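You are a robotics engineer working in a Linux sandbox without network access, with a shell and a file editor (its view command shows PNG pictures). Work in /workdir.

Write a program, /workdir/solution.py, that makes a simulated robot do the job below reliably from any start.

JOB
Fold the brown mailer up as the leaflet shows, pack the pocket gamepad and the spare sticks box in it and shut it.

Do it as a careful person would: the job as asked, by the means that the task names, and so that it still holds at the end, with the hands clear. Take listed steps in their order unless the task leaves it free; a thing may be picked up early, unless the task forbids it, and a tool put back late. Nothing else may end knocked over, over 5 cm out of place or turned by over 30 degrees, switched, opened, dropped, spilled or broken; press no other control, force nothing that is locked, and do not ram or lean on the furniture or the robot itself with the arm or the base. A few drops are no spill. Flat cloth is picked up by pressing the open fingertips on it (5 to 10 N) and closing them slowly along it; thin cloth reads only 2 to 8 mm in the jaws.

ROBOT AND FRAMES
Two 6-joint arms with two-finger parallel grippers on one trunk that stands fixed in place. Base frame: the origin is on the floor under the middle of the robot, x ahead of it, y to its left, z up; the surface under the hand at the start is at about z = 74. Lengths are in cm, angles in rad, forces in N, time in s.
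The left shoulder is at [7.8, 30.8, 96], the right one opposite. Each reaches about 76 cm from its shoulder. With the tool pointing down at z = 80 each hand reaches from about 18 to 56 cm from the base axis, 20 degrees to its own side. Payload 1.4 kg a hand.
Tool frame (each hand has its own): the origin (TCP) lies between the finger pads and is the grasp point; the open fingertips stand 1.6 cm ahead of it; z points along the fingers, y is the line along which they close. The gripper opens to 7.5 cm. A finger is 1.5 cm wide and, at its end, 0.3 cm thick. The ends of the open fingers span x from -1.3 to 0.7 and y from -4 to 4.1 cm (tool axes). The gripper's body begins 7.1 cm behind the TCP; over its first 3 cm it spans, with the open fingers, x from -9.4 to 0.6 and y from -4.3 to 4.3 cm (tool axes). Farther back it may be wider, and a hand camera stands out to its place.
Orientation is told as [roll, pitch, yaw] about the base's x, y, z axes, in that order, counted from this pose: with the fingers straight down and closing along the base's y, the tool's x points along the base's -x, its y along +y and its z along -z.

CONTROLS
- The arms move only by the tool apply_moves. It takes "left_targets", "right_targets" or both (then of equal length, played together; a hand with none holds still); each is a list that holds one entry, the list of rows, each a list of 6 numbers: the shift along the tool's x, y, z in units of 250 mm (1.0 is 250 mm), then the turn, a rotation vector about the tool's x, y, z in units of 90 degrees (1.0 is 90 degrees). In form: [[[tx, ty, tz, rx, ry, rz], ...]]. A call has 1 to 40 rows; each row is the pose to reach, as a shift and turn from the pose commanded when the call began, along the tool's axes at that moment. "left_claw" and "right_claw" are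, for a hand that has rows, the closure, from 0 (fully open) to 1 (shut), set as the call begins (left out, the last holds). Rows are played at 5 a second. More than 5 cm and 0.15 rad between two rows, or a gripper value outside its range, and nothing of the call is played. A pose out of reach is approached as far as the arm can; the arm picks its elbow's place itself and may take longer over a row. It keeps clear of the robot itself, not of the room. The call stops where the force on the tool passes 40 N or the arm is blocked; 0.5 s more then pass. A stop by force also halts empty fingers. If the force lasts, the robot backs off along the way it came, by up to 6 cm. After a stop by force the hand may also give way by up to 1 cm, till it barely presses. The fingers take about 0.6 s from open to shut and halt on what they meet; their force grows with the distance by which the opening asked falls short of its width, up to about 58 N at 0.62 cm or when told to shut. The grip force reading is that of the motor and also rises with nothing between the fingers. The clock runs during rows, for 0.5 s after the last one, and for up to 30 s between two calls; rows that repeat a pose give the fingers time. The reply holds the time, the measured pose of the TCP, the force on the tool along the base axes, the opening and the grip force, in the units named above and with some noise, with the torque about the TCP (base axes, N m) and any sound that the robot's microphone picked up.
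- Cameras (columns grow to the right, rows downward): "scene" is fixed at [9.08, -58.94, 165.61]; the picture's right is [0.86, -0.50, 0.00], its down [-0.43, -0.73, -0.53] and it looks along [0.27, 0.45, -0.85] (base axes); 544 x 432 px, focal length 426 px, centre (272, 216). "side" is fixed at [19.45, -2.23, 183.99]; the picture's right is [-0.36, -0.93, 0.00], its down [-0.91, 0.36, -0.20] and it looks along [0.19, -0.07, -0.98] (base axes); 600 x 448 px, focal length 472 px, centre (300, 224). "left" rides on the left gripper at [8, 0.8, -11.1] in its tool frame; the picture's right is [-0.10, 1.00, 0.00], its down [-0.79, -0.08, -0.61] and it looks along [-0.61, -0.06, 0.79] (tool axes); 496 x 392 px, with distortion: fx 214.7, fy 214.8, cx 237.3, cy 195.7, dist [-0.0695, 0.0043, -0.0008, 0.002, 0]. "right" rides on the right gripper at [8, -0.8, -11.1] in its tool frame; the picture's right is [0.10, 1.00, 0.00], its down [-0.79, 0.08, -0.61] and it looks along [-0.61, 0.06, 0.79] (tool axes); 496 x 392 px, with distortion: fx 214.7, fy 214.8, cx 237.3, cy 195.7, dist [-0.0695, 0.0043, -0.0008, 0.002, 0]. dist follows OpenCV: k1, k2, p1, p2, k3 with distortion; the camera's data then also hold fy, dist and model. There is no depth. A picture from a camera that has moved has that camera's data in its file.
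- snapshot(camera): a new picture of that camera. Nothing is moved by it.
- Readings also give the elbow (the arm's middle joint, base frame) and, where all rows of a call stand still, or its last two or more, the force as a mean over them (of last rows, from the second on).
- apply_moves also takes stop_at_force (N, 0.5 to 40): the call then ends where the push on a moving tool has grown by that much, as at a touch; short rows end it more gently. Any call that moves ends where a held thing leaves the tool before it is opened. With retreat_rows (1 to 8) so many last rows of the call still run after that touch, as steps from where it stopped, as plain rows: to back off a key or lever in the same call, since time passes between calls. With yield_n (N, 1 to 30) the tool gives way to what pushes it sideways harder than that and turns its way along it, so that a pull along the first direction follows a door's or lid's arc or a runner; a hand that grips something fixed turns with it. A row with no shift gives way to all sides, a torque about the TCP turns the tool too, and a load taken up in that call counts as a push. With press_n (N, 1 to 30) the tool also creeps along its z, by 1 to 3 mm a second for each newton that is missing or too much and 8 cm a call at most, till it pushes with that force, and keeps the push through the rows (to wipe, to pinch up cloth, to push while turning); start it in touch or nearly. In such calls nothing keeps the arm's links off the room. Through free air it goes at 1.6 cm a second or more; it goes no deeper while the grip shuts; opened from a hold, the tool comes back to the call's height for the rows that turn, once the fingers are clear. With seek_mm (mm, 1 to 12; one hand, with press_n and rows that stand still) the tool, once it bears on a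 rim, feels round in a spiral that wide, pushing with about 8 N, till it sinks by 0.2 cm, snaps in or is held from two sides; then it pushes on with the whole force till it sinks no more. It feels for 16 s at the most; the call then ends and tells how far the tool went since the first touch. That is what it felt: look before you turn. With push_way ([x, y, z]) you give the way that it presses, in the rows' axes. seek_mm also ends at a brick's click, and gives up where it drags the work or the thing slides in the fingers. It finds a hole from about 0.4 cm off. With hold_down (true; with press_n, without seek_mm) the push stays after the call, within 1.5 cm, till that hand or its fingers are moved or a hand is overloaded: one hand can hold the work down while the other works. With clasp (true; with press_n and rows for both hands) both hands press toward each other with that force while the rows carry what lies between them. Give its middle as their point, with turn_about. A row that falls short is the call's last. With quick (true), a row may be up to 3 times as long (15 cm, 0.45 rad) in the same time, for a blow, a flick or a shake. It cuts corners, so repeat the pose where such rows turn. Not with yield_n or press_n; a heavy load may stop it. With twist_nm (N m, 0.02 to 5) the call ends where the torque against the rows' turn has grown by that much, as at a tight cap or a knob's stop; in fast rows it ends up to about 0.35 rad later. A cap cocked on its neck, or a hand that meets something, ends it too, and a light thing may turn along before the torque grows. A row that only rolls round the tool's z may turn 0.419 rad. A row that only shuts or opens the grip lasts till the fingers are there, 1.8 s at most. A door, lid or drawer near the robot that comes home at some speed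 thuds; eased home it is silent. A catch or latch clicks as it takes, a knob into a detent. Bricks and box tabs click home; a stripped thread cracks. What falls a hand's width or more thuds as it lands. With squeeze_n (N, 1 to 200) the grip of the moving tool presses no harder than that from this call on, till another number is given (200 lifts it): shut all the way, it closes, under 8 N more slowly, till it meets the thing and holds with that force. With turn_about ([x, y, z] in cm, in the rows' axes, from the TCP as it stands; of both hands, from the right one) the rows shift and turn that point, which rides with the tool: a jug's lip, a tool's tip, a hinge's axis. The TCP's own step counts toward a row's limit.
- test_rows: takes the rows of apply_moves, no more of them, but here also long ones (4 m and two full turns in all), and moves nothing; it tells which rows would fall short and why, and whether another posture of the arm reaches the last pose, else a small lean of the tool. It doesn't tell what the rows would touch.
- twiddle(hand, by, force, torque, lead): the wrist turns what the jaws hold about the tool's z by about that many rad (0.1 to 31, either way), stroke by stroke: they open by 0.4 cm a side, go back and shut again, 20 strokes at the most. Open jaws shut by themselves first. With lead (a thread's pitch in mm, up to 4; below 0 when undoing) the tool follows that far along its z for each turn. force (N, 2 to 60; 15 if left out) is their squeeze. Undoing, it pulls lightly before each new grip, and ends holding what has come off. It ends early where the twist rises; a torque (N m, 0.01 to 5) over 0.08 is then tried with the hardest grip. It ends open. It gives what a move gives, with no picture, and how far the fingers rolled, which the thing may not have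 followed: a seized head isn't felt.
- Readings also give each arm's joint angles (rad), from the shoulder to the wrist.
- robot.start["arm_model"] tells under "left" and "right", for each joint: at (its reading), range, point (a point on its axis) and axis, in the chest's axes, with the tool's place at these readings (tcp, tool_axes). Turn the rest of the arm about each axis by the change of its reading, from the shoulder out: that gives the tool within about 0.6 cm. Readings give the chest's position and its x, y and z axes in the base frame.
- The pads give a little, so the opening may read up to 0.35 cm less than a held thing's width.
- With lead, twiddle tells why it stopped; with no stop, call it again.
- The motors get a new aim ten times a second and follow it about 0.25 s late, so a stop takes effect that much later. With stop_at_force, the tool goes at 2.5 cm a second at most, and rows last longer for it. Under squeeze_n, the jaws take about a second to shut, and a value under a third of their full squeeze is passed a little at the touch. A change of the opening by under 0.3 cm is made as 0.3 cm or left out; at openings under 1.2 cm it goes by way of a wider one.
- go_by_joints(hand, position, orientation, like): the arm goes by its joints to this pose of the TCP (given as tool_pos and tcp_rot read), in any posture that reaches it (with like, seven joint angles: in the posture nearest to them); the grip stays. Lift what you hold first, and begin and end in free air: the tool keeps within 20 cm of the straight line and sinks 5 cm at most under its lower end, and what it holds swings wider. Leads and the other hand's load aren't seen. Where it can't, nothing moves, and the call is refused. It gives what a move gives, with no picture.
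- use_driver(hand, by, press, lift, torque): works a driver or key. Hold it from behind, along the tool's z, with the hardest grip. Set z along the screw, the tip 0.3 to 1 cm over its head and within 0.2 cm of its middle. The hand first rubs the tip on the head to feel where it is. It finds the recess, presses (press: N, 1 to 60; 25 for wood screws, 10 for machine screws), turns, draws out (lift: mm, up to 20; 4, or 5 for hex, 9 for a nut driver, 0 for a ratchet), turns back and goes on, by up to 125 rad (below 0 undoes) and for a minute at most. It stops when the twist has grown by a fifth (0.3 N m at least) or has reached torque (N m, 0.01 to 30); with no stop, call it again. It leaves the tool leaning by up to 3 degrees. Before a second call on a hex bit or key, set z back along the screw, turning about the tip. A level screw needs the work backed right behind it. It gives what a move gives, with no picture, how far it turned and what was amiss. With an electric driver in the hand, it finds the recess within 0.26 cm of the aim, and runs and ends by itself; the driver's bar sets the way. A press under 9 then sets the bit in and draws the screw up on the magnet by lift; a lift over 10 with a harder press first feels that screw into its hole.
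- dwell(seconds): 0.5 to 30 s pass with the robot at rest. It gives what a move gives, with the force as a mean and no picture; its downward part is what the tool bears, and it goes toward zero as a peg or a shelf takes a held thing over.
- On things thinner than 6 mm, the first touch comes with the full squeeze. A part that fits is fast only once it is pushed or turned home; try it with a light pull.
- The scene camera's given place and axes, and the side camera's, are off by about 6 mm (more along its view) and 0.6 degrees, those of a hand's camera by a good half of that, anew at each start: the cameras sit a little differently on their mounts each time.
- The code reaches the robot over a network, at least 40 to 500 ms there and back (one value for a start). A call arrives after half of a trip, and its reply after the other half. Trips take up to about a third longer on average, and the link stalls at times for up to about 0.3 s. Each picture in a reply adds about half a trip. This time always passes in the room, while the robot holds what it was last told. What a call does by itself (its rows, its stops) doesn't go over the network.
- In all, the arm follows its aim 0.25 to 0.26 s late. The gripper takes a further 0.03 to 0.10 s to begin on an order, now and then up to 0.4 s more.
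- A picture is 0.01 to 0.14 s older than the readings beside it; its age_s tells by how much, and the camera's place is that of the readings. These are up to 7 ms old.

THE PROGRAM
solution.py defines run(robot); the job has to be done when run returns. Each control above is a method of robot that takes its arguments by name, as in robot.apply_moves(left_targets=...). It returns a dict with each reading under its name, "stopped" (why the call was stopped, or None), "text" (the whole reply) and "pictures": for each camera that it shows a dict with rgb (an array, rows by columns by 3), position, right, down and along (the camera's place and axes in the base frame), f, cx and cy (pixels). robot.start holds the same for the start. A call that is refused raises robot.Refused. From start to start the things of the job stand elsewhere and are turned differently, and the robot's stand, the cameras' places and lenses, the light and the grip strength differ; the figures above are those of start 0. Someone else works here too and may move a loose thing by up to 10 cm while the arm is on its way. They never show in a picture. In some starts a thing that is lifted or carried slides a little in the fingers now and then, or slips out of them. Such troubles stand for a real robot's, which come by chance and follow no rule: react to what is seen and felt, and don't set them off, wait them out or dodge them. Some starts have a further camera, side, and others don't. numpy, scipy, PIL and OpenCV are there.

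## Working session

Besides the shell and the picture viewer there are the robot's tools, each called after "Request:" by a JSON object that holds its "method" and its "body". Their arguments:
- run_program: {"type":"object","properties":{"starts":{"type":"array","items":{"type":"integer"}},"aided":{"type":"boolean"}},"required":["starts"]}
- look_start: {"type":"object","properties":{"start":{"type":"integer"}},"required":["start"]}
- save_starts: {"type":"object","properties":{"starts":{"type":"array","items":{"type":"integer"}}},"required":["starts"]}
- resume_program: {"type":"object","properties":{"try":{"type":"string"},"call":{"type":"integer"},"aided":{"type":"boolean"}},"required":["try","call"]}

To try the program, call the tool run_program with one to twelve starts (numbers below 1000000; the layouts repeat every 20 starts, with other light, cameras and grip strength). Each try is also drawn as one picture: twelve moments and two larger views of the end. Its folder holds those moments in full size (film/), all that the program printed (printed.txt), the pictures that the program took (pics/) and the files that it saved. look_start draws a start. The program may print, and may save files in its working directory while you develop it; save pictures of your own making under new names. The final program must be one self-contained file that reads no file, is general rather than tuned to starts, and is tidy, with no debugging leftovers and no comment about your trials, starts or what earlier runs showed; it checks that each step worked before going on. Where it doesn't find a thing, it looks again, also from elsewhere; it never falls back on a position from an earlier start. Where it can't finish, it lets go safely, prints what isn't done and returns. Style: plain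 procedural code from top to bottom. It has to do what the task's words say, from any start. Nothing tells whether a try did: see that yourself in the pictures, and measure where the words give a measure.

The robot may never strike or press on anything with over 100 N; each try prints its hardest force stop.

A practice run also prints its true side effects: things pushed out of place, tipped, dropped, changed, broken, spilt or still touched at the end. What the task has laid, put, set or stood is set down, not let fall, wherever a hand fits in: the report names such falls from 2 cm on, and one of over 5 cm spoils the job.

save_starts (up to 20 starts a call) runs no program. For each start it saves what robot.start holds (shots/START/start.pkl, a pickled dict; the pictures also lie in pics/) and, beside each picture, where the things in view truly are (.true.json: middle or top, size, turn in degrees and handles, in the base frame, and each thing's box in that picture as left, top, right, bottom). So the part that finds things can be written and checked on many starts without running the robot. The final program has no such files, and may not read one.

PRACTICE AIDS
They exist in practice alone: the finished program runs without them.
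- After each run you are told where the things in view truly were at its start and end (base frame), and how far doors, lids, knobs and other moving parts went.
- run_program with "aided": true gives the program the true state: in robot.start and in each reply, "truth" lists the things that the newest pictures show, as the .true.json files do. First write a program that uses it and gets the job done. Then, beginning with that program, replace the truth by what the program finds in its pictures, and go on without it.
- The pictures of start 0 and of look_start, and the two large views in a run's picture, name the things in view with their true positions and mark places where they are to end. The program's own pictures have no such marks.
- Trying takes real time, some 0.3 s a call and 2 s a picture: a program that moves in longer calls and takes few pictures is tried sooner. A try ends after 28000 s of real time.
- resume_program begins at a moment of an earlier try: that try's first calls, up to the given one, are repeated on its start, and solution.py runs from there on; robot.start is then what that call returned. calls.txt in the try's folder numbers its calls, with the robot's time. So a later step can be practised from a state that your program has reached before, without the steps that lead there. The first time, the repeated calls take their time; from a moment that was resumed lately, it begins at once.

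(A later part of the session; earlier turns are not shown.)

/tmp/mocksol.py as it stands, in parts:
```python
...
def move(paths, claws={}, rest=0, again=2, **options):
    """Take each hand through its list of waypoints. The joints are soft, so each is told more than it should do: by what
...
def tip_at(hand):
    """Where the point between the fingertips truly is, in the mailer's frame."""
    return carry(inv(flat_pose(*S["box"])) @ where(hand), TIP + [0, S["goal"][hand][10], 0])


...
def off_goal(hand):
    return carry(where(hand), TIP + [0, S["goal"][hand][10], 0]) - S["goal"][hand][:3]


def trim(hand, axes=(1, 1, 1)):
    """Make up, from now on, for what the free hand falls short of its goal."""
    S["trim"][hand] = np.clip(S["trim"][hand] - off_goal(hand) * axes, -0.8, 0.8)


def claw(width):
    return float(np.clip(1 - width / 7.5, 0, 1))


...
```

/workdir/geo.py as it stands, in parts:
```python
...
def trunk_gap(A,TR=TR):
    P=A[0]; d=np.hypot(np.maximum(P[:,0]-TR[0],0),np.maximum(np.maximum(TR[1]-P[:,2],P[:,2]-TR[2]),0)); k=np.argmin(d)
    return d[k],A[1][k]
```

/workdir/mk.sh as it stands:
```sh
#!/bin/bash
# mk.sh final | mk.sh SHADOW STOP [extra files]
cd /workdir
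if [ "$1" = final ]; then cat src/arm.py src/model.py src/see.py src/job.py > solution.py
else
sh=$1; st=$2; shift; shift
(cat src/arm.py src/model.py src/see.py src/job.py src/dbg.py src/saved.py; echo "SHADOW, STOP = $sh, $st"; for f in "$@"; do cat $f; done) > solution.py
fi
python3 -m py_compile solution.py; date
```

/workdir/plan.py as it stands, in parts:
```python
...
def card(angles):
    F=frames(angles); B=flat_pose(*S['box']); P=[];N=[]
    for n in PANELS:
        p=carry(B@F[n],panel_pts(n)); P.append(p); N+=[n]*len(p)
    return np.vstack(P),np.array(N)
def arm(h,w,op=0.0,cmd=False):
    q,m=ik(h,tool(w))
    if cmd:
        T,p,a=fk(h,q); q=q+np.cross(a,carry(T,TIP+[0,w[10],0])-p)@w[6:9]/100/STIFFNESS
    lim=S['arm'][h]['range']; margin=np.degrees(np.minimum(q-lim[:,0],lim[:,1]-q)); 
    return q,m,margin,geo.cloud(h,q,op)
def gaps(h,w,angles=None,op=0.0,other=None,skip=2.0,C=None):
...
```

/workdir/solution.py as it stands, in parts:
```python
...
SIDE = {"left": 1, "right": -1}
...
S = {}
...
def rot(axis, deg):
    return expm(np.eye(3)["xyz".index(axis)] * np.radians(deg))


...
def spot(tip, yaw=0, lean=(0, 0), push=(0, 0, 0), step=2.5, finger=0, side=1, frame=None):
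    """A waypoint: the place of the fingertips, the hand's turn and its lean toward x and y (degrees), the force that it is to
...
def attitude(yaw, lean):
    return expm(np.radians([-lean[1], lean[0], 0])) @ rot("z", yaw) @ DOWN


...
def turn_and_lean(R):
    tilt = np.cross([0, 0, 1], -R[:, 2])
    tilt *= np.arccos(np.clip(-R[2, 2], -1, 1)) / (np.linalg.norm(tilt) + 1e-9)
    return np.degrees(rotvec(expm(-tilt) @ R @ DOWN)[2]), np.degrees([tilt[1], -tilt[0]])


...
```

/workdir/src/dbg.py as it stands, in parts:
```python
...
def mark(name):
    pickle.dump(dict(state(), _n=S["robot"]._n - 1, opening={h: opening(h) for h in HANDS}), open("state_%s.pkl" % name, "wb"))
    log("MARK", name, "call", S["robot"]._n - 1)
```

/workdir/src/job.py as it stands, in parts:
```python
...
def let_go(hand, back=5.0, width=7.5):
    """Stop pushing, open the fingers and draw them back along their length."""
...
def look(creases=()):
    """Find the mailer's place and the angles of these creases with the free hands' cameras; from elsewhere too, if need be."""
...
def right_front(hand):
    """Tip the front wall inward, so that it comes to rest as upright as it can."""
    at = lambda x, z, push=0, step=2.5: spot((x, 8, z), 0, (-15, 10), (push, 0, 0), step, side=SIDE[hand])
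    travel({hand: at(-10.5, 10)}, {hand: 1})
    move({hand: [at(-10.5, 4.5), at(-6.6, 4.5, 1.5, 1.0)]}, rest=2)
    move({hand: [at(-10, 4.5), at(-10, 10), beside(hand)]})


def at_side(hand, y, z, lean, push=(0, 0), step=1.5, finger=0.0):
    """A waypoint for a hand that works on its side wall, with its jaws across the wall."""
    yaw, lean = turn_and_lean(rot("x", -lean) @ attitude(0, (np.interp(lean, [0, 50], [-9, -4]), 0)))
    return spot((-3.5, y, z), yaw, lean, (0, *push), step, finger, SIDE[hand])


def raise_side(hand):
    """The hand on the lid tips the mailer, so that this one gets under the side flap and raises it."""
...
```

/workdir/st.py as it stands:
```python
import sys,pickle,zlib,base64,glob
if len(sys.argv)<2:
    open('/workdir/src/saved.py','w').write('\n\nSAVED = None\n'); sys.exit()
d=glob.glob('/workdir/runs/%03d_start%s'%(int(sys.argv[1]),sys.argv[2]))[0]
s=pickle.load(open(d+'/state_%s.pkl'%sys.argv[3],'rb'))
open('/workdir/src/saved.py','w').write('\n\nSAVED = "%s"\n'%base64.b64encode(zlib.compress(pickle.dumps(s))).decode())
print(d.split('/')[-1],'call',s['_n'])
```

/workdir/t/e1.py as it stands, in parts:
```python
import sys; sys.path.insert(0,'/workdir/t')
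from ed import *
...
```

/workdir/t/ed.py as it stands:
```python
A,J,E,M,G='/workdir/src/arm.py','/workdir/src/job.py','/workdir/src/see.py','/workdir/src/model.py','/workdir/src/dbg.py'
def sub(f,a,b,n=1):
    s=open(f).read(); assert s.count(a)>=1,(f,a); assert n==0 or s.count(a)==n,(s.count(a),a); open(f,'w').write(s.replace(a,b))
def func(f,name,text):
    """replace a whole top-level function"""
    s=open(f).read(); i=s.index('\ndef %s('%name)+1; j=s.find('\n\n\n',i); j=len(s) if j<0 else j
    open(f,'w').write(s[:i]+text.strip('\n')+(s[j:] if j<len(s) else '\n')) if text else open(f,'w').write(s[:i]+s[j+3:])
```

```bash
cd /workdir; cat runs/064_start16/log.txt | cut -c1-230 | head -100
```

```text
2 341 travel:702<look:766 BOX(35.7,4.0,-1.0,0.0) err(0.3,0.1,0.4) GAM(57.1,39.0,74.8,-34.0,0.0) STI(58.4,-20.0,75.0,-87.0,0.0) back=89 backR=88 front=73 frontR=83 lid=2 | l(-0.5,23.1,14.9) off(0.7,0.1,-0.1) F(2,1,-0) w0.00 
  LOOK [0] share 0.98 box (35.9,4.1,-0.7) err (0.22,0.12,0.26) back=91/89 front=72/73
STAGE 12 latch the left side wall call 4
  TRY 1
5 344 travel:702<right_front:1080  backL=87 frontL=80 | l(-9.9,8.1,9.3) off(0.6,0.1,-0.7) F(2,-1,0) w0.00 
6 347 right_front:1081<fold_side:1145  front=92 | l(-7.1,8.2,4.2) off(-0.5,0.2,-0.3) F(-7,2,4) w0.00 
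7 349 right_front:1082<fold_side:1145  front=83 | l(-1.0,23.1,14.5) off(0.3,0.1,-0.5) F(-3,-0,1) w0.00 
8 350 travel:702<raise_side:1101   | l(-3.3,25.3,7.6) off(0.2,0.3,-0.4) F(-3,-1,1) w0.00 
9 352 raise_side:1102<fold_side:1146 BOX(35.6,3.7,-2.0,6.0) err(0.3,0.4,1.3) back=85 outerR=2 | l(-3.1,24.9,1.6) off(0.4,-0.1,-0.4) F(-1,-1,1) w0.00 r(5.2,-8.7,12.7) off(-0.3,0.1,-0.3) F(2,1,-0) w0.23 
10 354 raise_side:1104<fold_side:1146 BOX(35.9,3.1,-1.0,6.0) err(0.0,1.0,0.3) innerL=3 outerL=5 topL=3 | l(-3.3,21.1,2.7) off(0.2,0.5,0.1) F(-0,4,-2) w0.00 
11 355 raise_side:1105<fold_side:1146 BOX(35.8,3.5,-1.0,0.0) err(0.1,0.6,0.3) back=90 innerL=11 outerL=15 outerR=1 topL=12 | r(5.2,-7.8,11.4) off(-0.3,-0.0,-0.1) F(0,-4,16) w0.23 l(-3.3,20.1,4.3) off(0.2,0.5,0.0) F(2,4,-2) w0.00 
12 357 raise_side:1107<fold_side:1146  frontL=82 innerL=6 outerL=59 topL=7 | l(-3.3,14.5,8.8) off(0.2,0.2,0.0) F(3,3,-1) w0.00 
13 358 raise_side:1108<fold_side:1146  outerL=64 | l(-3.4,14.0,9.2) off(0.1,0.1,0.2) F(0,1,1) w1.91 
14 359 raise_side:1109<fold_side:1146  frontL=84 outerL=68 topL=6 | l(-3.7,13.4,9.2) off(-0.2,0.0,0.1) F(-1,-0,1) w3.80 
15 360 raise_side:1110<fold_side:1146  frontL=86 innerL=5 outerL=77 | l(-3.4,11.9,9.7) off(0.1,0.1,0.2) F(4,3,-2) w3.80 
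16 361 latch_side:1119<fold_side:1147  backL=90 frontL=90 innerL=7 outerL=90 topL=10 | l(-3.5,11.6,5.6) off(-0.0,0.1,0.0) F(1,3,2) w3.80 
17 362 latch_side:1120<fold_side:1147  front=80 innerL=12 topL=42 | l(-3.7,10.1,4.9) off(-0.2,0.2,-0.1) F(-0,4,3) w3.80 
18 363 latch_side:1121<fold_side:1147  innerL=14 topL=51 | l(-3.6,9.9,4.5) off(-0.1,-0.0,0.5) F(-2,1,7) w3.86 
19 364 latch_side:1122<fold_side:1147  frontL=92 innerL=33 topL=71 | l(-3.7,9.9,3.2) off(-0.2,-0.0,0.2) F(0,2,7) w3.86 
20 365 latch_side:1123<fold_side:1147  front=81 innerL=48 topL=77 | l(-3.7,9.8,2.6) off(-0.2,-0.1,-0.1) F(3,4,16) w3.93 
21 368 latch_side:1124<fold_side:1147  front=83 innerL=41 topL=86 | l(-3.8,9.7,2.4) off(-0.3,-0.2,-0.2) F(0,4,22) w4.00 
22 369 latch_side:1125<fold_side:1147  frontL=89 innerL=38 outerL=88 | l(-3.7,10.1,2.5) off(-0.2,0.1,-0.3) F(-1,1,-1) w3.84 
23 371 latch_side:1126<fold_side:1147  innerL=42 topL=89 | l(-3.7,10.1,2.6) off(-0.2,0.1,-0.2) F(-0,2,0) w3.82 
24 372 latch_side:1127<fold_side:1147 BOX(36.3,3.6,-4.0,8.0) err(-0.4,-0.1,3.3) back=84 innerL=63 lid=12 tuck=4 | l(-1.4,10.0,4.5) off(2.1,0.0,1.7) F(-4,9,7) w3.82 
25 374 latch_side:1128<fold_side:1147 BOX(36.8,3.5,-3.0,8.0) err(-0.9,0.0,2.3) innerL=77 lid=8 topL=82 tuck=2 | l(-1.2,8.6,4.7) off(0.0,0.0,0.0) F(-2,1,0) w3.01 stopped in row 1 (left hand): the held thing left the tool; the comma
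26 375 latch_side:1128<fold_side:1147  back=86 topL=85 | l(-1.2,9.5,4.5) off(2.3,-0.5,1.7) F(-3,6,5) w2.44 r(6.2,-8.7,11.3) off(0.6,-1.5,-0.2) F(-4,-13,16) w0.23 
27 377 latch_side:1129<fold_side:1147  innerL=81 | l(-1.2,9.0,4.5) off(2.3,-1.0,1.7) F(2,0,5) w2.21 
28 378 latch_side:1133<fold_side:1147   | l(-1.2,8.9,4.3) off(2.3,-1.1,1.5) F(-3,1,14) w2.21 
29 380 latch_side:1133<fold_side:1147   | l(-1.1,9.0,4.1) off(2.4,-1.0,1.3) F(-2,2,16) w2.23 
30 381 latch_side:1133<fold_side:1147 BOX(37.0,3.5,-4.0,6.0) err(-1.1,0.0,3.3)  | l(-1.2,9.0,3.7) off(2.3,-1.0,0.9) F(-4,4,19) w2.23 
31 382 let_go:726<latch_side:1135 BOX(37.5,3.7,-7.0,8.0) err(-1.6,-0.2,6.3) back=84 innerL=79 lid=10 wingR=-2 | l(0.3,9.3,4.5) off(2.0,0.0,1.7) F(-4,6,3) w2.55 
32 383 let_go:727<latch_side:1135   | l(0.4,9.4,4.6) off(2.1,0.2,1.8) F(-3,6,3) w2.97 
33 384 let_go:728<latch_side:1135 BOX(35.2,4.7,-2.0,11.0) err(0.7,-1.2,1.3) back=86 innerL=53 lid=8 outerL=90 topL=59 wingR=1 | l(-3.1,9.1,9.6) off(-0.4,-0.1,-0.2) F(-2,2,-3) w2.97 
34 386 travel:702<look:766 BOX(35.2,4.8,-2.0,9.0) err(0.7,-1.3,1.3) back=81 innerL=47 outerL=51 outerR=9 topL=51 | l(-1.6,22.9,15.0) off(-0.3,-0.1,-0.0) F(-1,-1,-0) w2.97 
  LOOK [1] share 0.92 box (36.2,2.5,-3.0) err (0.96,-2.38,-0.99) innerL=41/47 lid=-3/8 outerL=59/51 topL=0/51 FIXBOX FIXlid FIXback FIXouterR FIXfront FIXouterL FIXtopL
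  TRY 2
37 389 travel:702<fold_side:1142  backL=87 frontL=81 | l(-4.0,16.8,5.1) off(-0.5,-0.2,-0.1) F(1,-1,1) w3.75 
38 390 latch_side:1119<fold_side:1147  backL=90 front=80 frontL=91 outerL=90 topL=49 | l(-3.4,11.1,6.1) off(0.1,-0.4,0.5) F(2,3,-1) w3.75 
39 391 latch_side:1120<fold_side:1147 BOX(34.7,4.5,0.0,7.0) err(0.5,0.4,-2.0) backL=148 front=79 frontL=135 outerL=96 topL=52 wingR=4 | l(-3.2,9.9,5.6) off(0.3,-0.0,0.6) F(0,10,6) w3.75 
40 392 latch_side:1121<fold_side:1147 BOX(34.6,4.0,0.0,3.0) err(0.6,0.9,-2.0) backL=143 front=77 frontL=125 lid=10 | l(-3.3,10.1,4.1) off(0.2,0.1,0.1) F(-1,5,6) w3.75 
41 393 latch_side:1122<fold_side:1147 BOX(34.5,3.6,0.0,0.0) err(0.7,1.3,-2.0) backL=134 frontL=116 wingR=2 | l(-3.4,10.1,3.2) off(0.1,0.1,0.2) F(-0,7,12) w3.80 
42 394 latch_side:1123<fold_side:1147  backL=149 front=75 frontL=122 innerL=45 wingL=-2 | l(-3.5,9.8,3.2) off(-0.0,-0.2,0.5) F(1,6,18) w3.86 
43 397 latch_side:1124<fold_side:1147  back=79 front=73 innerL=42 lid=12 outerL=98 | l(-3.5,9.5,3.2) off(-0.1,-0.5,0.6) F(3,5,24) w3.91 
44 399 latch_side:1125<fold_side:1147  backL=140 frontL=115 | l(-3.3,9.9,3.3) off(0.2,-0.1,0.5) F(1,4,3) w3.77 
45 400 latch_side:1126<fold_side:1147  back=78 backL=150 front=71 frontL=125 lid=13 | l(-3.4,10.5,4.4) off(0.1,0.5,1.6) F(-1,13,15) w3.73 
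46 402 latch_side:1127<fold_side:1147  back=76 frontL=131 innerL=33 lid=16 outerL=101 topL=57 | l(-3.5,10.9,6.4) off(0.0,0.9,3.6) F(-4,9,28) w3.68 
47 403 latch_side:1128<fold_side:1147  front=69 | l(-3.4,9.5,6.4) off(0.1,-0.4,3.6) F(-2,1,23) w2.37 
48 404 latch_side:1129<fold_side:1147  backL=146 frontL=126 innerL=37 topL=53 | l(-2.1,8.0,6.3) off(1.4,-2.0,3.5) F(-1,1,20) w0.05 
49 406 latch_side:1133<fold_side:1147  backL=148 front=67 | l(-2.1,8.0,5.9) off(1.3,-2.0,3.1) F(-5,1,32) w0.07 
50 407 latch_side:1133<fold_side:1147   | l(-2.3,8.1,5.8) off(1.2,-2.0,3.0) F(-5,2,36) w0.07 
51 408 latch_side:1133<fold_side:1147  backL=133 frontL=113 outerL=98 topL=51 | l(-2.3,7.7,6.4) off(0.0,0.0,0.0) F(-0,1,4) w0.02 stopped in row 2 (left hand): the force on the tool passed its limit at 42 N (the readings are from a
52 409 let_go:727<withdraw:1242  backL=145 frontL=119 outerL=100 | l(-2.2,8.2,6.3) off(0.1,0.4,-0.0) F(0,2,7) w1.50 
53 410 let_go:728<withdraw:1242  backL=88 frontL=80 outerL=58 | l(-3.6,8.5,12.3) off(-0.0,0.3,-0.9) F(-0,1,-2) w1.54 
54 412 travel:702<withdraw:1243 BOX(34.8,3.5,-1.0,0.0) err(0.4,1.4,-1.0) lid=14 outerR=1 | l(-2.0,23.2,13.9) off(-0.2,0.2,-1.1) F(-2,-0,-1) w1.54 
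56 413 let_go:727<withdraw:1242  back=80 lid=5 | r(6.4,-8.7,10.8) off(-0.2,-0.1,-0.2) F(1,-0,-0) w1.73 
57 414 let_go:728<withdraw:1242 BOX(34.6,3.5,-3.0,0.0) err(0.6,1.4,1.0)  | r(6.2,-14.2,14.8) off(-0.4,-0.0,-0.4) F(-0,1,-2) w1.73 
58 419 travel:702<withdraw:1243   | r(-1.6,-22.1,14.6) off(-0.4,-0.0,-0.4) F(1,1,-0) w1.73 
60 420 travel:702<look:766   | l(-2.0,23.1,14.4) off(-0.2,0.2,-0.6) F(0,1,-2) w1.54 r(-1.5,-22.0,14.7) off(-0.3,0.0,-0.3) F(0,0,-1) w1.73 
  LOOK [2, 3] share 0.96 box (34.2,3.4,-4.6) err (-0.20,0.00,-0.64) back=78/80 front=68/66 innerL=44/38 outerL=60/58 topL=43/50 FIXouterR
  TRY 3
64 426 travel:702<hold:1037   | r(6.8,-15.9,17.3) off(-0.0,0.1,0.1) F(-3,-0,-0) w7.50 
65 427 hold:1039<fold_side:1139   | r(6.7,-7.8,11.2) off(-0.3,0.1,-0.3) F(0,-1,2) w7.50 
66 428 hold:1040<fold_side:1139 BOX(34.2,3.4,-5.0,0.0) err(0.0,0.0,0.4) back=82 | r(5.7,-7.9,11.3) off(-0.3,-0.1,-0.2) F(2,1,-1) w2.53 
67 430 hold:1041<fold_side:1139 BOX(33.8,3.5,-6.0,0.0) err(0.4,-0.1,1.4) back=85 wingR=0 | r(5.4,-7.9,11.4) off(-0.1,-0.1,-0.1) F(3,-0,0) w0.23 
68 431 hold:1044<fold_side:1139   | r(5.5,-7.8,11.4) off(-0.0,-0.0,-0.1) F(-3,-2,10) w0.23 
69 432 travel:702<look:766   | l(-1.9,22.9,14.9) off(-0.0,-0.1,-0.1) F(-3,0,-1) w1.54 
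  LOOK [4] share 0.98 box (34.4,3.4,-6.3) err (0.59,-0.10,-1.35) back=86/85 front=59/66 FIXBOX FIXfront
72 434 travel:702<fold_side:1142   | l(-3.8,16.9,5.0) off(-0.3,-0.1,-0.2) F(-0,-1,1) w3.84 
73 436 latch_side:1119<fold_side:1147  frontL=84 outerL=79 | l(-3.4,11.1,6.3) off(0.1,-0.4,0.7) F(2,1,1) w3.82 
74 437 latch_side:1120<fold_side:1147  backL=91 frontL=96 outerL=90 topL=47 | l(-3.6,9.8,5.1) off(-0.1,-0.2,0.1) F(2,4,2) w3.84 
75 438 latch_side:1121<fold_side:1147  backL=89 frontL=88 innerL=48 outerL=86 topL=56 | l(-3.8,10.2,3.6) off(-0.2,0.2,-0.4) F(-1,0,2) w3.84 
76 440 latch_side:1122<fold_side:1147  innerL=81 outerL=88 topL=45 | l(-3.8,10.1,2.9) off(-0.3,0.1,-0.1) F(0,2,10) w3.68 
77 441 latch_side:1123<fold_side:1147   | l(-3.9,9.9,2.9) off(-0.4,-0.1,0.2) F(-0,4,20) w3.70 
78 444 latch_side:1124<fold_side:1147  frontL=89 | l(-4.0,9.8,2.9) off(-0.6,-0.1,0.3) F(1,6,26) w3.75 
79 445 latch_side:1125<fold_side:1147   | l(-3.9,9.9,2.9) off(-0.4,-0.1,0.1) F(1,1,0) w3.66 
80 447 latch_side:1126<fold_side:1147  frontL=92 innerL=85 outerL=89 topL=42 | l(-3.8,9.9,3.3) off(-0.3,-0.1,0.5) F(-1,2,3) w3.70 
81 448 latch_side:1127<fold_side:1147 BOX(34.4,3.1,-9.0,3.0) err(-0.6,0.4,4.0) back=80 frontL=89 innerL=96 lid=11 topL=37 tuck=11 | l(-2.7,9.5,4.7) off(0.8,-0.5,1.9) F(-2,9,11) w3.70 
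82 450 latch_side:1128<fold_side:1147  innerL=107 topL=31 wingR=-1 | l(-2.6,9.1,4.9) off(0.8,-0.9,2.1) F(1,4,8) w3.10 
83 451 latch_side:1129<fold_side:1147  innerL=106 | l(-2.6,8.5,4.9) off(0.8,-1.6,2.1) F(1,2,7) w3.27 
84 453 latch_side:1133<fold_side:1147   | l(-2.5,8.4,4.7) off(0.9,-1.6,1.9) F(-3,3,17) w3.24 
85 454 latch_side:1133<fold_side:1147 BOX(34.6,3.0,-9.0,1.0) err(-0.8,0.5,4.0)  | l(-2.4,8.4,4.3) off(1.0,-1.7,1.5) F(-2,4,20) w3.24 
86 455 latch_side:1133<fold_side:1147  wingR=-3 | l(-2.4,8.4,3.8) off(1.0,-1.6,1.0) F(-2,4,21) w3.27 
87 457 let_go:726<latch_side:1135 BOX(34.8,2.9,-11.0,3.0) err(-1.0,0.6,6.0) back=78 innerL=102 lid=13 tuck=12 | l(-1.5,8.2,4.9) off(1.0,-0.6,2.1) F(-2,6,6) w3.68 
88 458 let_go:727<latch_side:1135  innerL=106 | l(-1.3,8.3,5.1) off(1.3,-0.5,2.3) F(-1,5,4) w3.29 
89 460 let_go:728<latch_side:1135 BOX(34.3,3.4,-6.0,2.0) err(-0.5,0.1,1.0) back=83 frontL=80 innerL=62 lid=7 outerL=58 topL=41 tuck=0 wingR=1 | l(-3.4,8.0,10.1) off(0.0,0.0,0.0) F(0,0,0) w2.92 stopped in row 3 (left hand): the hel
90 461 let_go:728<latch_side:1135   | l(-3.9,8.6,9.7) off(-0.2,-0.1,-0.0) F(3,-0,0) w2.92 r(6.3,-8.3,11.3) off(0.3,-0.5,-0.2) F(-1,-4,10) w0.23 
91 462 travel:702<look:766  outerR=2 | l(-1.7,22.8,14.8) off(0.1,-0.1,-0.2) F(-3,-1,-1) w2.92 
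  LOOK [5] share 0.99 box (34.4,2.8,-7.1) err (0.13,-0.55,-1.07) innerL=9/62 lid=5/7 outerL=60/58 topL=79/41 FIXBOX FIXinnerL FIXtopL
  TRY 4
94 465 travel:702<fold_side:1142   | l(-3.3,17.0,5.0) off(0.2,-0.0,-0.2) F(-4,-3,1) w3.84 
95 467 latch_side:1119<fold_side:1147  frontL=84 outerL=77 | l(-3.8,11.2,6.0) off(-0.4,-0.2,0.4) F(2,2,-2) w3.84 
96 468 latch_side:1120<fold_side:1147  backL=92 frontL=95 outerL=90 | l(-3.9,9.6,5.1) off(-0.5,-0.3,0.1) F(2,4,3) w3.84 
97 469 latch_side:1121<fold_side:1147  backL=89 frontL=88 outerL=87 topL=51 | l(-4.2,10.0,3.6) off(-0.7,0.1,-0.4) F(2,0,2) w3.84 
98 470 latch_side:1122<fold_side:1147 BOX(34.1,3.2,-5.0,0.0) err(0.2,0.1,-1.0) back=86 innerL=84 lid=6 topL=43 | l(-4.3,10.0,2.8) off(-0.8,0.1,-0.2) F(0,1,8) w3.66 
99 471 latch_side:1123<fold_side:1147  outerL=88 | l(-4.4,9.8,2.7) off(-0.9,-0.1,0.0) F(2,6,18) w3.77 
100 474 latch_side:1124<fold_side:1147  innerL=89 topL=41 | l(-4.5,9.7,2.8) off(-1.0,-0.1,0.2) F(0,6,30) w3.68 
101 476 latch_side:1125<fold_side:1147  innerL=79 outerL=86 topL=38 | l(-4.2,10.0,2.8) off(-0.7,0.1,0.0) F(-1,-1,-0) w4.44 
102 477 latch_side:1126<fold_side:1147  innerL=89 outerL=88 topL=41 | l(-4.1,10.0,3.1) off(-0.6,0.1,0.3) F(-2,1,0) w3.84 
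103 478 latch_side:1127<fold_side:1147 BOX(35.0,3.2,-9.0,3.0) err(-0.7,0.1,3.0) innerL=98 topL=36 tuck=8 wingR=-2 | l(-2.9,9.6,4.5) off(0.5,-0.4,1.7) F(0,8,9) w3.89 
104 479 latch_side:1128<fold_side:1147  innerL=106 topL=32 | l(-2.9,9.2,4.8) off(0.5,-0.9,2.0) F(2,2,5) w3.29 
```

```bash
cd /workdir; cat > t/p1.py <<'EOF'
import sys; sys.path.insert(0,'/workdir')
from plan import *
import solution as P
A=dict(front=84,back=90,frontL=90,backL=90,frontR=85,backR=85,outerL=90,topL=90,innerL=30,lid=1)
def w(X,lx,phi,yaw,push,z=2.8,h='left',wd=3.8):
    y,l=P.turn_and_lean(rot('x',-phi)@P.attitude(yaw,(lx,0)))
    return spot((X,9.97,z),y,l,(0,*push),1,wd/2,SIDE[h])
for box in ((37.5,0,0),(36.5,-4,3),(38.5,4,-3)):
  S['box']=np.array(box,float); C=card({k:v for k,v in A.items()})
  k=np.isin(C[1],['lid','tuck','wingL','back']); C=(C[0][k],C[1][k])
  for phi in (54,40,30,20,10,0):
    txt=''
    for X,lx in ((-3.5,-4),(-3.5,-9),(-3.5,-13),(-3,-16),(-3.5,-16),(-3,-20)):
        ww=w(X,lx,phi,0,(0,-16 if phi==0 else -2),wd=1 if phi==0 else 3.8); q,m,mar,Ac=arm('left',ww,3.8,cmd=True)
        o,_,_=gaps('left',ww,None,3.8,None,4.5,C)
        txt+=' | %g,%g: tr %.1f card %.1f %s'%(X,lx,geo.trunk_gap(Ac)[0],*o['card'])
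    print(box,phi,txt)
EOF
python3 t/p1.py
```

```text
(37.5, 0, 0) 54  | -3.5,-4: tr 6.1 card 0.4 f2-1/wingL | -3.5,-9: tr 5.0 card 1.1 f2-1/wingL | -3.5,-13: tr 4.1 card 1.7 f2-1/wingL | -3,-16: tr 4.0 card 1.6 f2-1/wingL | -3.5,-16: tr 3.5 card 2.1 f2-1/wingL | -3,-20: tr 3.2 card 2.3 f2-1/wingL
(37.5, 0, 0) 40  | -3.5,-4: tr 6.2 card 0.4 f2-1/wingL | -3.5,-9: tr 4.9 card 1.1 f2-1/wingL | -3.5,-13: tr 4.0 card 1.6 f2-1/wingL | -3,-16: tr 3.9 card 1.6 f2-1/wingL | -3.5,-16: tr 3.4 card 2.1 f2-1/wingL | -3,-20: tr 3.1 card 2.3 f2-1/wingL
(37.5, 0, 0) 30  | -3.5,-4: tr 6.7 card 0.4 f2-1/wingL | -3.5,-9: tr 5.2 card 1.1 f2-1/lid | -3.5,-13: tr 4.2 card 1.7 f2-1/wingL | -3,-16: tr 3.9 card 1.6 f2-1/wingL | -3.5,-16: tr 3.4 card 2.1 f2-1/wingL | -3,-20: tr 3.1 card 2.2 f2-1/wingL
(37.5, 0, 0) 20  | -3.5,-4: tr 7.1 card 0.4 f2-1/lid | -3.5,-9: tr 5.6 card 0.8 j6/tuck | -3.5,-13: tr 4.5 card 1.7 f2-1/lid | -3,-16: tr 4.1 card 1.6 f2-1/lid | -3.5,-16: tr 3.6 card 2.1 f2-1/lid | -3,-20: tr 3.2 card 2.3 f2-1/lid
(37.5, 0, 0) 10  | -3.5,-4: tr 7.5 card -0.1 j6/tuck | -3.5,-9: tr 6.0 card -0.1 j6/tuck | -3.5,-13: tr 4.8 card 0.3 j6/tuck | -3,-16: tr 4.3 card 0.7 j6/tuck | -3.5,-16: tr 3.9 card 1.2 j6/tuck | -3,-20: tr 3.3 card 2.1 j6/tuck
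(37.5, 0, 0) 0  | -3.5,-4: tr 5.5 card -0.1 j6/tuck | -3.5,-9: tr 3.8 card -0.1 j6/tuck | -3.5,-13: tr 2.5 card -0.0 j6/tuck | -3,-16: tr 1.9 card 0.5 j6/tuck | -3.5,-16: tr 1.4 card 1.0 j6/tuck | -3,-20: tr 0.7 card 1.9 j6/tuck
(36.5, -4, 3) 54  | -3.5,-4: tr 4.0 card 0.4 f2-1/wingL | -3.5,-9: tr 2.9 card 1.1 f2-1/wingL | -3.5,-13: tr 2.0 card 1.7 f2-1/wingL | -3,-16: tr 2.0 card 1.6 f2-1/wingL | -3.5,-16: tr 1.5 card 2.1 f2-1/wingL | -3,-20: tr 1.3 card 2.3 f2-1/wingL
(36.5, -4, 3) 40  | -3.5,-4: tr 4.3 card 0.4 f2-1/wingL | -3.5,-9: tr 3.0 card 1.1 f2-1/wingL | -3.5,-13: tr 2.1 card 1.6 f2-1/wingL | -3,-16: tr 2.0 card 1.6 f2-1/wingL | -3.5,-16: tr 1.5 card 2.1 f2-1/wingL | -3,-20: tr 1.3 card 2.3 f2-1/wingL
(36.5, -4, 3) 30  | -3.5,-4: tr 5.0 card 0.4 f2-1/wingL | -3.5,-9: tr 3.5 card 1.1 f2-1/lid | -3.5,-13: tr 2.4 card 1.7 f2-1/wingL | -3,-16: tr 2.1 card 1.6 f2-1/wingL | -3.5,-16: tr 1.7 card 2.1 f2-1/wingL | -3,-20: tr 1.4 card 2.2 f2-1/wingL
(36.5, -4, 3) 20  | -3.5,-4: tr 5.7 card -0.0 j6/tuck | -3.5,-9: tr 4.2 card 0.7 j6/tuck | -3.5,-13: tr 3.0 card 1.7 f2-1/lid | -3,-16: tr 2.5 card 1.6 f2-1/lid | -3.5,-16: tr 2.1 card 2.1 f2-1/lid | -3,-20: tr 1.5 card 2.3 f2-1/lid
(36.5, -4, 3) 10  | -3.5,-4: tr 6.2 card -0.1 j6/tuck | -3.5,-9: tr 4.7 card -0.0 j6/tuck | -3.5,-13: tr 3.4 card 0.5 j6/tuck | -3,-16: tr 2.9 card 1.0 j6/tuck | -3.5,-16: tr 2.5 card 1.6 j6/tuck | -3,-20: tr 1.8 card 2.3 f2-1/lid
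(36.5, -4, 3) 0  | -3.5,-4: tr 4.0 card -0.0 j6/tuck | -3.5,-9: tr 2.4 card -0.1 j6/tuck | -3.5,-13: tr 1.1 card 0.5 j6/tuck | -3,-16: tr 0.5 card 1.0 j6/tuck | -3.5,-16: tr 0.1 card 1.6 j6/tuck | -3,-20: tr 0.0 card 2.3 f2-1/lid
(38.5, 4, -3) 54  | -3.5,-4: tr 8.3 card 0.4 f2-1/wingL | -3.5,-9: tr 7.1 card 1.1 f2-1/wingL | -3.5,-13: tr 6.2 card 1.7 f2-1/wingL | -3,-16: tr 6.0 card 1.6 f2-1/wingL | -3.5,-16: tr 5.5 card 2.1 f2-1/wingL | -3,-20: tr 5.2 card 2.3 f2-1/wingL
(38.5, 4, -3) 40  | -3.5,-4: tr 8.3 card 0.4 f2-1/wingL | -3.5,-9: tr 7.0 card 1.1 f2-1/wingL | -3.5,-13: tr 6.0 card 1.6 f2-1/wingL | -3,-16: tr 5.9 card 1.6 f2-1/wingL | -3.5,-16: tr 5.4 card 2.1 f2-1/wingL | -3,-20: tr 5.0 card 2.3 f2-1/wingL
(38.5, 4, -3) 30  | -3.5,-4: tr 8.5 card 0.4 f2-1/wingL | -3.5,-9: tr 7.1 card 1.1 f2-1/lid | -3.5,-13: tr 6.0 card 1.7 f2-1/wingL | -3,-16: tr 5.8 card 1.6 f2-1/wingL | -3.5,-16: tr 5.3 card 2.1 f2-1/wingL | -3,-20: tr 4.9 card 2.2 f2-1/wingL
(38.5, 4, -3) 20  | -3.5,-4: tr 8.8 card 0.4 f2-1/lid | -3.5,-9: tr 7.3 card 1.1 f2-1/lid | -3.5,-13: tr 6.1 card 1.7 f2-1/lid | -3,-16: tr 5.8 card 1.6 f2-1/lid | -3.5,-16: tr 5.3 card 2.1 f2-1/lid | -3,-20: tr 4.9 card 2.3 f2-1/lid
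(38.5, 4, -3) 10  | -3.5,-4: tr 9.0 card -0.1 j6/tuck | -3.5,-9: tr 7.4 card -0.1 j6/tuck | -3.5,-13: tr 6.3 card 0.2 j6/tuck | -3,-16: tr 5.9 card 0.6 j6/tuck | -3.5,-16: tr 5.4 card 1.1 j6/tuck | -3,-20: tr 4.9 card 1.9 j6/tuck
(38.5, 4, -3) 0  | -3.5,-4: tr 7.0 card -0.0 j6/tuck | -3.5,-9: tr 5.2 card -0.1 j6/tuck | -3.5,-13: tr 3.8 card -0.1 j6/tuck | -3,-16: tr 3.2 card 0.1 j6/tuck | -3.5,-16: tr 2.8 card 0.6 j6/tuck | -3,-20: tr 1.9 card 1.5 j6/tuck
```

View /workdir/runs/064_start16/film.png

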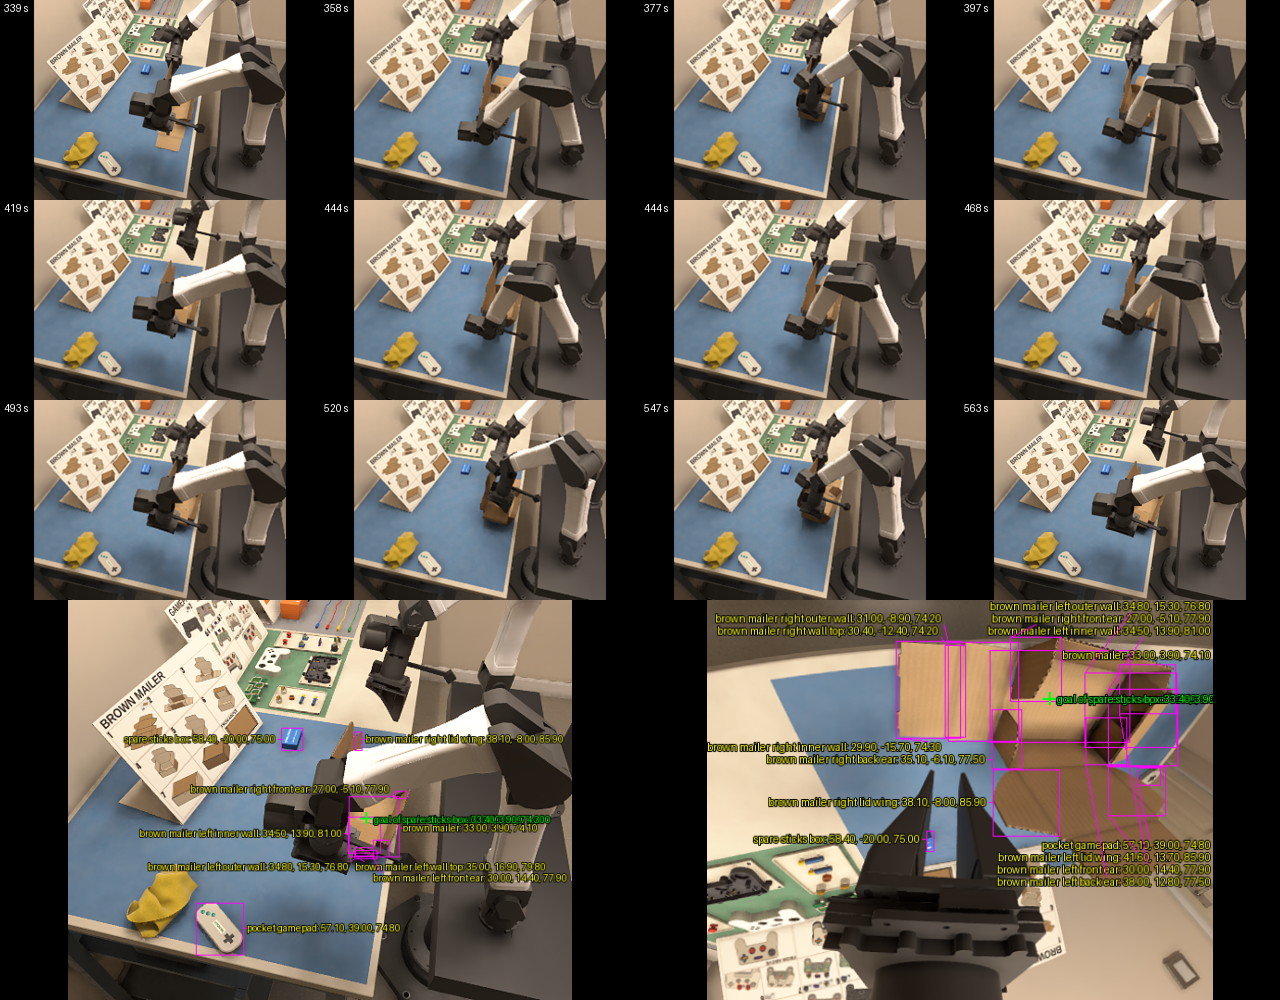

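```bash
cd /workdir; cat > t/e2.py <<'EOF'
import sys; sys.path.insert(0,'/workdir/t')
from ed import *
sub(J,'np.interp(lean, [0, 50], [-9, -4])','np.interp(lean, [15, 50], [-17, -5])')
sub(J,'return spot((-3.5, y, z), yaw, lean, (0, *push), step, finger','return spot((-3.3, y, z), yaw, lean, (0, *push), step, finger')
EOF
python3 t/e2.py; cat > t/x3.py <<'EOF'


def do_job():
    hand = "left"
    S["clicks"] = 0
    right_front(hand)
    raise_side(hand)
    mark("r")
    latch_side(hand)
    look()


def latch_side(hand):
    at = lambda z, lean, push=(0, 0), step=1.0, y=9.97, width=3.8: at_side(hand, y, z, lean, push, step, width / 2)
    trim(hand, (1, 0, 1))
    move({hand: [at(5.4, 54, (-1.5, 0), y=11.5)]})
    move({hand: [at(5.0, 54, (-3, -1), y=10.4, width=3.2)]}, {hand: claw(3.2)})
    at = lambda z, lean, push=(0, 0), step=1.0, y=9.97, width=3.2: at_side(hand, y, z, lean, push, step, width / 2)
    move({hand: [at(5.0, 54, (-3, -2))]})
    move({hand: [at(4.3, 54, (-2, -5), 0.5)]})
    move({hand: [at(3.7, 54, (-2, -9), 0.5)]})
    move({hand: [at(3.4, 54, (-2, -14))]})
    move({hand: [at(3.3, 54, (-2, -20))]})
    move({hand: [at(3.3, 54, (-2, -20))]}, rest=10)
    move({hand: [at(3.3, 40, (-2, -12))]})
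    move({hand: [at(3.1, 25, (-1, -5))]})
    move({hand: [at(2.9, 12, (-1, -2))]})
    move({hand: [at(2.8, 0, (-1, -1))]})
    move({hand: [at(2.8, 0, width=2.0)]}, {hand: claw(2.0)})
    move({hand: [at(2.8, 0, width=1.0)]}, {hand: 1}, rest=5, squeeze_n=8)
    mark("p")
    for squeeze, push in ((8, 8), (8, 12), (12, 16)):
        if S["clicks"] or tip_at(hand)[2] < 1.2:
            break
        move({hand: [at(2.8, 0, (0, -push), width=1.0)]}, {hand: 1}, rest=2, squeeze_n=squeeze)
    S["goal"][hand][2] += min(off_goal(hand)[2], 0)
    let_go(hand, 7, 3.0)
EOF
./mk.sh 1 13 t/x3.py
```

```text
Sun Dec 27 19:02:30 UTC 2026
```

Request:
{"method": "resume_program", "body": {"try": "059_start16", "call": 203, "aided": true}}

```text
start 16: the program ran to its end; ended at 394 s after 40 calls; force stops 0; side effects: none; picture: runs/065_start16/film.png
truly, at the start (base frame, cm): brown mailer middle [42.1, 11.4, 74.1], turned -109.0 degrees; pocket gamepad middle [57.1, 39.0, 74.8], turned -34.0 degrees; brown mailer inside top [42.5, 11.3, 74.3], turned -109.0 degrees; spare sticks box middle [58.4, -20.0, 75.0], turned -87.0 degrees; battery cell middle [56.3, -39.4, 74.9], turned -90.0 degrees; battery cell middle [60.3, -39.4, 74.9], turned -90.0 degrees; brown mailer left front ear middle [37.9, 25.6, 74.1], turned to -0.0 degrees (shut 90.0, open 0.0); inner parts tray middle [61.5, -39.4, 74.4], turned -90.0 degrees; lower shell middle [58.1, -57.0, 75.8], turned -90.0 degrees; speaker middle [63.7, -39.4, 74.9], turned -90.0 degrees; brown mailer right inner wall middle [35.5, -7.4, 74.1], turned to 0.0 degrees (shut 90.0, open 0.0); brown mailer left inner wall middle [48.7, 30.2, 74.1], turned to 0.0 degrees (shut 90.0, open 0.0);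 brown mailer left wall top middle [47.6, 27.0, 74.1], turned to 0.0 degrees (shut 90.0, open 0.0); rumble motor middle [67.1, -42.0, 75.4], turned -90.0 degrees; brown mailer left outer wall middle [46.4, 23.7, 74.1], turned to -0.0 degrees (shut 90.0, open 0.0); rumble motor middle [67.1, -36.8, 75.4], turned -90.0 degrees
truly, at the end (base frame, cm): brown mailer middle [34.8, 3.7, 74.1], turned -96.0 degrees; pocket gamepad middle [57.1, 39.0, 74.8], turned -34.0 degrees; brown mailer inside top [35.2, 3.6, 74.3], turned -96.0 degrees; spare sticks box middle [58.4, -20.0, 75.0], turned -87.0 degrees; brown mailer right lid wing middle [41.2, -8.1, 85.8], turned to 1.4 degrees (shut 90.0, open 0.0); brown mailer left wall top middle [36.2, 17.4, 79.3], turned to 52.3 degrees (shut 90.0, open 0.0); brown mailer left inner wall middle [36.0, 14.9, 81.5], turned to 41.8 degrees (shut 90.0, open 0.0); brown mailer right inner wall middle [32.8, -16.1, 74.2], turned to 0.5 degrees (shut 90.0, open 0.0); brown mailer left lid wing middle [43.5, 13.9, 85.8], turned to 0.3 degrees (shut 90.0, open 0.0); brown mailer right wall top middle [33.1, -12.7, 74.2], turned to 0.6 degrees (shut 90.0, open 0.0); brown mailer left outer wall middle [36.0, 15.5, 76.6], turned to 49.6 degrees (shut 90.0, open 0.0); brown mailer right back ear middle [37.5, -6.3, 77.5], turned to 87.4 degrees (shut 90.0, open 0.0); brown mailer left front ear middle [32.2, 13.9, 77.5], turned to 80.1 degrees (shut 90.0, open 0.0); brown mailer right front ear middle [30.2, -5.7, 77.5], turned to 83.2 degrees (shut 90.0, open 0.0); brown mailer right outer wall middle [33.5, -9.3, 74.2], turned to 0.1 degrees (shut 90.0, open 0.0); brown mailer left back ear middle [39.4, 12.9, 77.5], turned to 87.1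 degrees (shut 90.0, open 0.0)
truly, parts that move: brown mailer left front ear turns from 90 (shut) to 0 (open) degrees: -0 at the start, -0 to 92.1 on the way, 80.1 at the end; brown mailer right inner wall turns from 90 (shut) to 0 (open) degrees: 0 at the start, 0 to 0.5 on the way, 0.5 at the end; brown mailer left inner wall turns from 90 (shut) to 0 (open) degrees: 0 at the start, -0.1 to 74.3 on the way, 41.8 at the end; brown mailer left wall top turns from 90 (shut) to 0 (open) degrees: 0 at the start, 0 to 91.4 on the way, 52.3 at the end; brown mailer left outer wall turns from 90 (shut) to 0 (open) degrees: -0 at the start, -0 to 90.5 on the way, 49.6 at the end; brown mailer right lid wing turns from 90 (shut) to 0 (open) degrees: 0.1 at the start, -0.7 to 1.5 on the way, 1.4 at the end; brown mailer lid turns from 90 (shut) to 0 (open) degrees: 2.1 at the start, -0.8 to 2.1 on the way, -0.1 at the end; brown mailer right back ear turns from 90 (shut) to 0 (open) degrees: 87.5 at the start, 87.4 to 87.5 on the way, 87.4 at the end
The job isn't done: out of reach, approached as far as the arm can: row 1 (row 1: the arm would meet the robot's body; short by 0.3 cm and 0.017 rad)
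```

```bash
cd /workdir; cat runs/065_start16/log.txt | cut -c1-200 | tail -n +11
```

```text
12 358 raise_side:1110<do_job:1523  backL=89 frontL=86 innerL=5 outerL=76 | l(-3.0,12.0,9.5) off(0.3,0.2,0.0) F(2,1,-1) w3.80 
MARK r call 12
13 360 latch_side:1532<do_job:1525  frontL=90 innerL=7 outerL=90 topL=10 | l(-3.2,11.6,5.6) off(0.1,0.1,0.2) F(1,4,2) w3.80 
14 361 latch_side:1533<do_job:1525  backL=90 front=80 innerL=10 topL=34 | l(-3.4,10.4,5.2) off(-0.1,0.0,0.2) F(0,5,4) w3.20 
15 362 latch_side:1535<do_job:1525  topL=47 | l(-3.4,10.1,5.0) off(-0.1,0.1,0.0) F(1,7,3) w3.17 
16 363 latch_side:1536<do_job:1525  frontL=92 topL=60 | l(-3.4,10.0,4.6) off(-0.1,0.1,0.3) F(1,1,7) w3.24 
17 364 latch_side:1537<do_job:1525  innerL=28 topL=72 | l(-3.4,10.0,3.9) off(-0.1,0.0,0.2) F(-1,2,10) w3.31 
18 365 latch_side:1538<do_job:1525  front=81 innerL=47 outerL=89 topL=78 | l(-3.5,9.9,3.4) off(-0.2,-0.0,-0.0) F(1,2,15) w3.31 
19 366 latch_side:1539<do_job:1525  topL=81 | l(-3.6,9.9,3.2) off(-0.3,-0.1,-0.1) F(2,1,22) w3.38 
20 368 latch_side:1540<do_job:1525  front=83 frontL=89 innerL=42 topL=86 | l(-3.6,9.9,3.1) off(-0.3,-0.0,-0.2) F(1,0,19) w3.38 
21 369 latch_side:1541<do_job:1525  innerL=53 topL=89 | l(-3.7,10.1,2.6) off(-0.4,0.1,-0.7) F(2,-0,3) w3.24 
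22 371 latch_side:1542<do_job:1525   | l(-4.0,10.2,2.8) off(-0.7,0.2,-0.3) F(-1,1,0) w3.22 
23 372 latch_side:1543<do_job:1525  lid=1 | l(-4.0,8.6,3.4) off(0.0,0.0,0.0) F(-0,0,0) w3.22 stopped in row 1 (left hand): the held thing left the tool; the commanded pose is now the measured one
24 373 latch_side:1543<do_job:1525  innerL=55 topL=91 | l(-3.9,10.1,2.8) off(-0.6,0.1,-0.1) F(-2,2,2) w3.22 r(5.3,-7.3,11.3) off(-0.2,-0.1,-0.2) F(-0,-2,14) w0.23 
25 374 latch_side:1544<do_job:1525  innerL=59 | l(-3.8,10.1,2.8) off(-0.5,0.1,-0.0) F(-3,4,3) w3.22 
26 375 latch_side:1545<do_job:1525  front=84 innerL=72 | l(-3.8,10.0,2.8) off(-0.5,0.1,0.0) F(2,-3,-2) w2.07 
27 376 latch_side:1546<do_job:1525  innerL=74 | l(-3.8,9.6,2.8) off(-0.5,-0.4,-0.0) F(0,-3,-2) w2.02 
MARK p call 27
28 378 latch_side:1551<do_job:1525   | l(-3.8,9.5,2.6) off(-0.5,-0.5,-0.2) F(-1,-0,11) w2.05 
29 379 latch_side:1551<do_job:1525   | l(-3.9,9.4,2.4) off(-0.6,-0.6,-0.4) F(0,-0,14) w2.07 
30 380 latch_side:1551<do_job:1525   | l(-4.0,9.4,2.2) off(-0.7,-0.6,-0.6) F(-0,-1,18) w2.12 left hand out of reach, approached as far as the arm can: row 1 (row 1: the arm would meet the robot's body
31 382 let_go:726<withdraw:1242  topL=88 | l(-4.0,9.2,2.3) off(-0.1,-0.3,-0.5) F(1,-1,-2) w2.46 
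32 383 let_go:727<withdraw:1242  innerL=65 topL=85 | l(-3.7,9.0,2.8) off(0.2,-0.5,-0.0) F(0,-1,-1) w3.68 
33 384 let_go:728<withdraw:1242  backL=87 front=83 frontL=80 innerL=42 outerL=50 topL=53 | l(-6.2,9.6,9.4) off(-0.3,0.1,-0.1) F(-1,1,-2) w3.66 
34 385 travel:702<withdraw:1243   | l(-1.5,23.3,14.7) off(-0.3,0.3,-0.3) F(-4,-1,-1) w3.66 
36 387 let_go:726<withdraw:1242 BOX(35.0,3.9,-4.0,0.0) err(1.0,-0.4,3.4) back=87 lid=-0 wingR=2 | r(4.5,-8.3,9.6) off(-0.9,-1.0,-1.9) F(-0,-1,-2) w0.64 
37 388 let_go:727<withdraw:1242  back=84 | r(5.5,-7.5,11.0) off(0.1,-0.3,-0.5) F(2,0,-0) w1.75 
38 389 let_go:728<withdraw:1242 BOX(34.8,3.7,-6.0,0.0) err(1.2,-0.2,5.4)  | r(5.1,-13.2,15.2) off(-0.2,-0.1,-0.3) F(0,1,-1) w1.75 
39 393 travel:702<withdraw:1243   | r(-2.2,-22.1,14.6) off(-0.4,-0.1,-0.4) F(2,0,0) w1.75 
END 394.2
```

```bash
cd /workdir; cat > t/x3.py <<'EOF'


def do_job():
    hand = "left"
    S["clicks"] = 0
    at = lambda z, lean, push=(0, 0), step=1.0, y=9.97, width=3.2: at_side(hand, y, z, lean, push, step, width / 2)
    move({hand: [at(2.8, 0, width=1.5)]}, {hand: claw(1.5)}, rest=1, squeeze_n=200)
    move({hand: [at(2.8, 0, width=1.2)]}, {hand: claw(1.2)}, rest=1)
    move({hand: [at(2.8, 0, width=0.9)]}, {hand: claw(0.9)}, rest=3)
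    for push in (4, 8, 12):
        if S["clicks"] or tip_at(hand)[2] < 1.2:
            break
        move({hand: [at(2.8, 0, (0, -push), width=1.0)]}, rest=2)
    S["goal"][hand][2] += min(off_goal(hand)[2], 0)
    let_go(hand, 7, 3.0)
    look()
EOF
python3 st.py 65 16 p; ./mk.sh 1 13 t/x3.py; tail -5 runs/065_start16/calls.txt; grep -n "" runs/065_start16/calls.txt | sed -n '225,236p' | cut -c1-150
```

```text
065_start16 call 27
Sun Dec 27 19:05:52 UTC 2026
239 387.1 s apply_moves
240 388.1 s apply_moves
241 389.2 s apply_moves
242 393.4 s apply_moves
243 394.2 s go_by_joints
225:225 370.6 s apply_moves
226:226 371.7 s apply_moves
227:227 372.9 s apply_moves
228:228 373.8 s apply_moves
229:229 374.6 s apply_moves
230:230 376.4 s apply_moves
231:231 377.8 s apply_moves
232:232 379.0 s apply_moves
233:233 379.8 s apply_moves
234:234 381.6 s apply_moves
235:235 382.6 s apply_moves
236:236 383.8 s apply_moves
```

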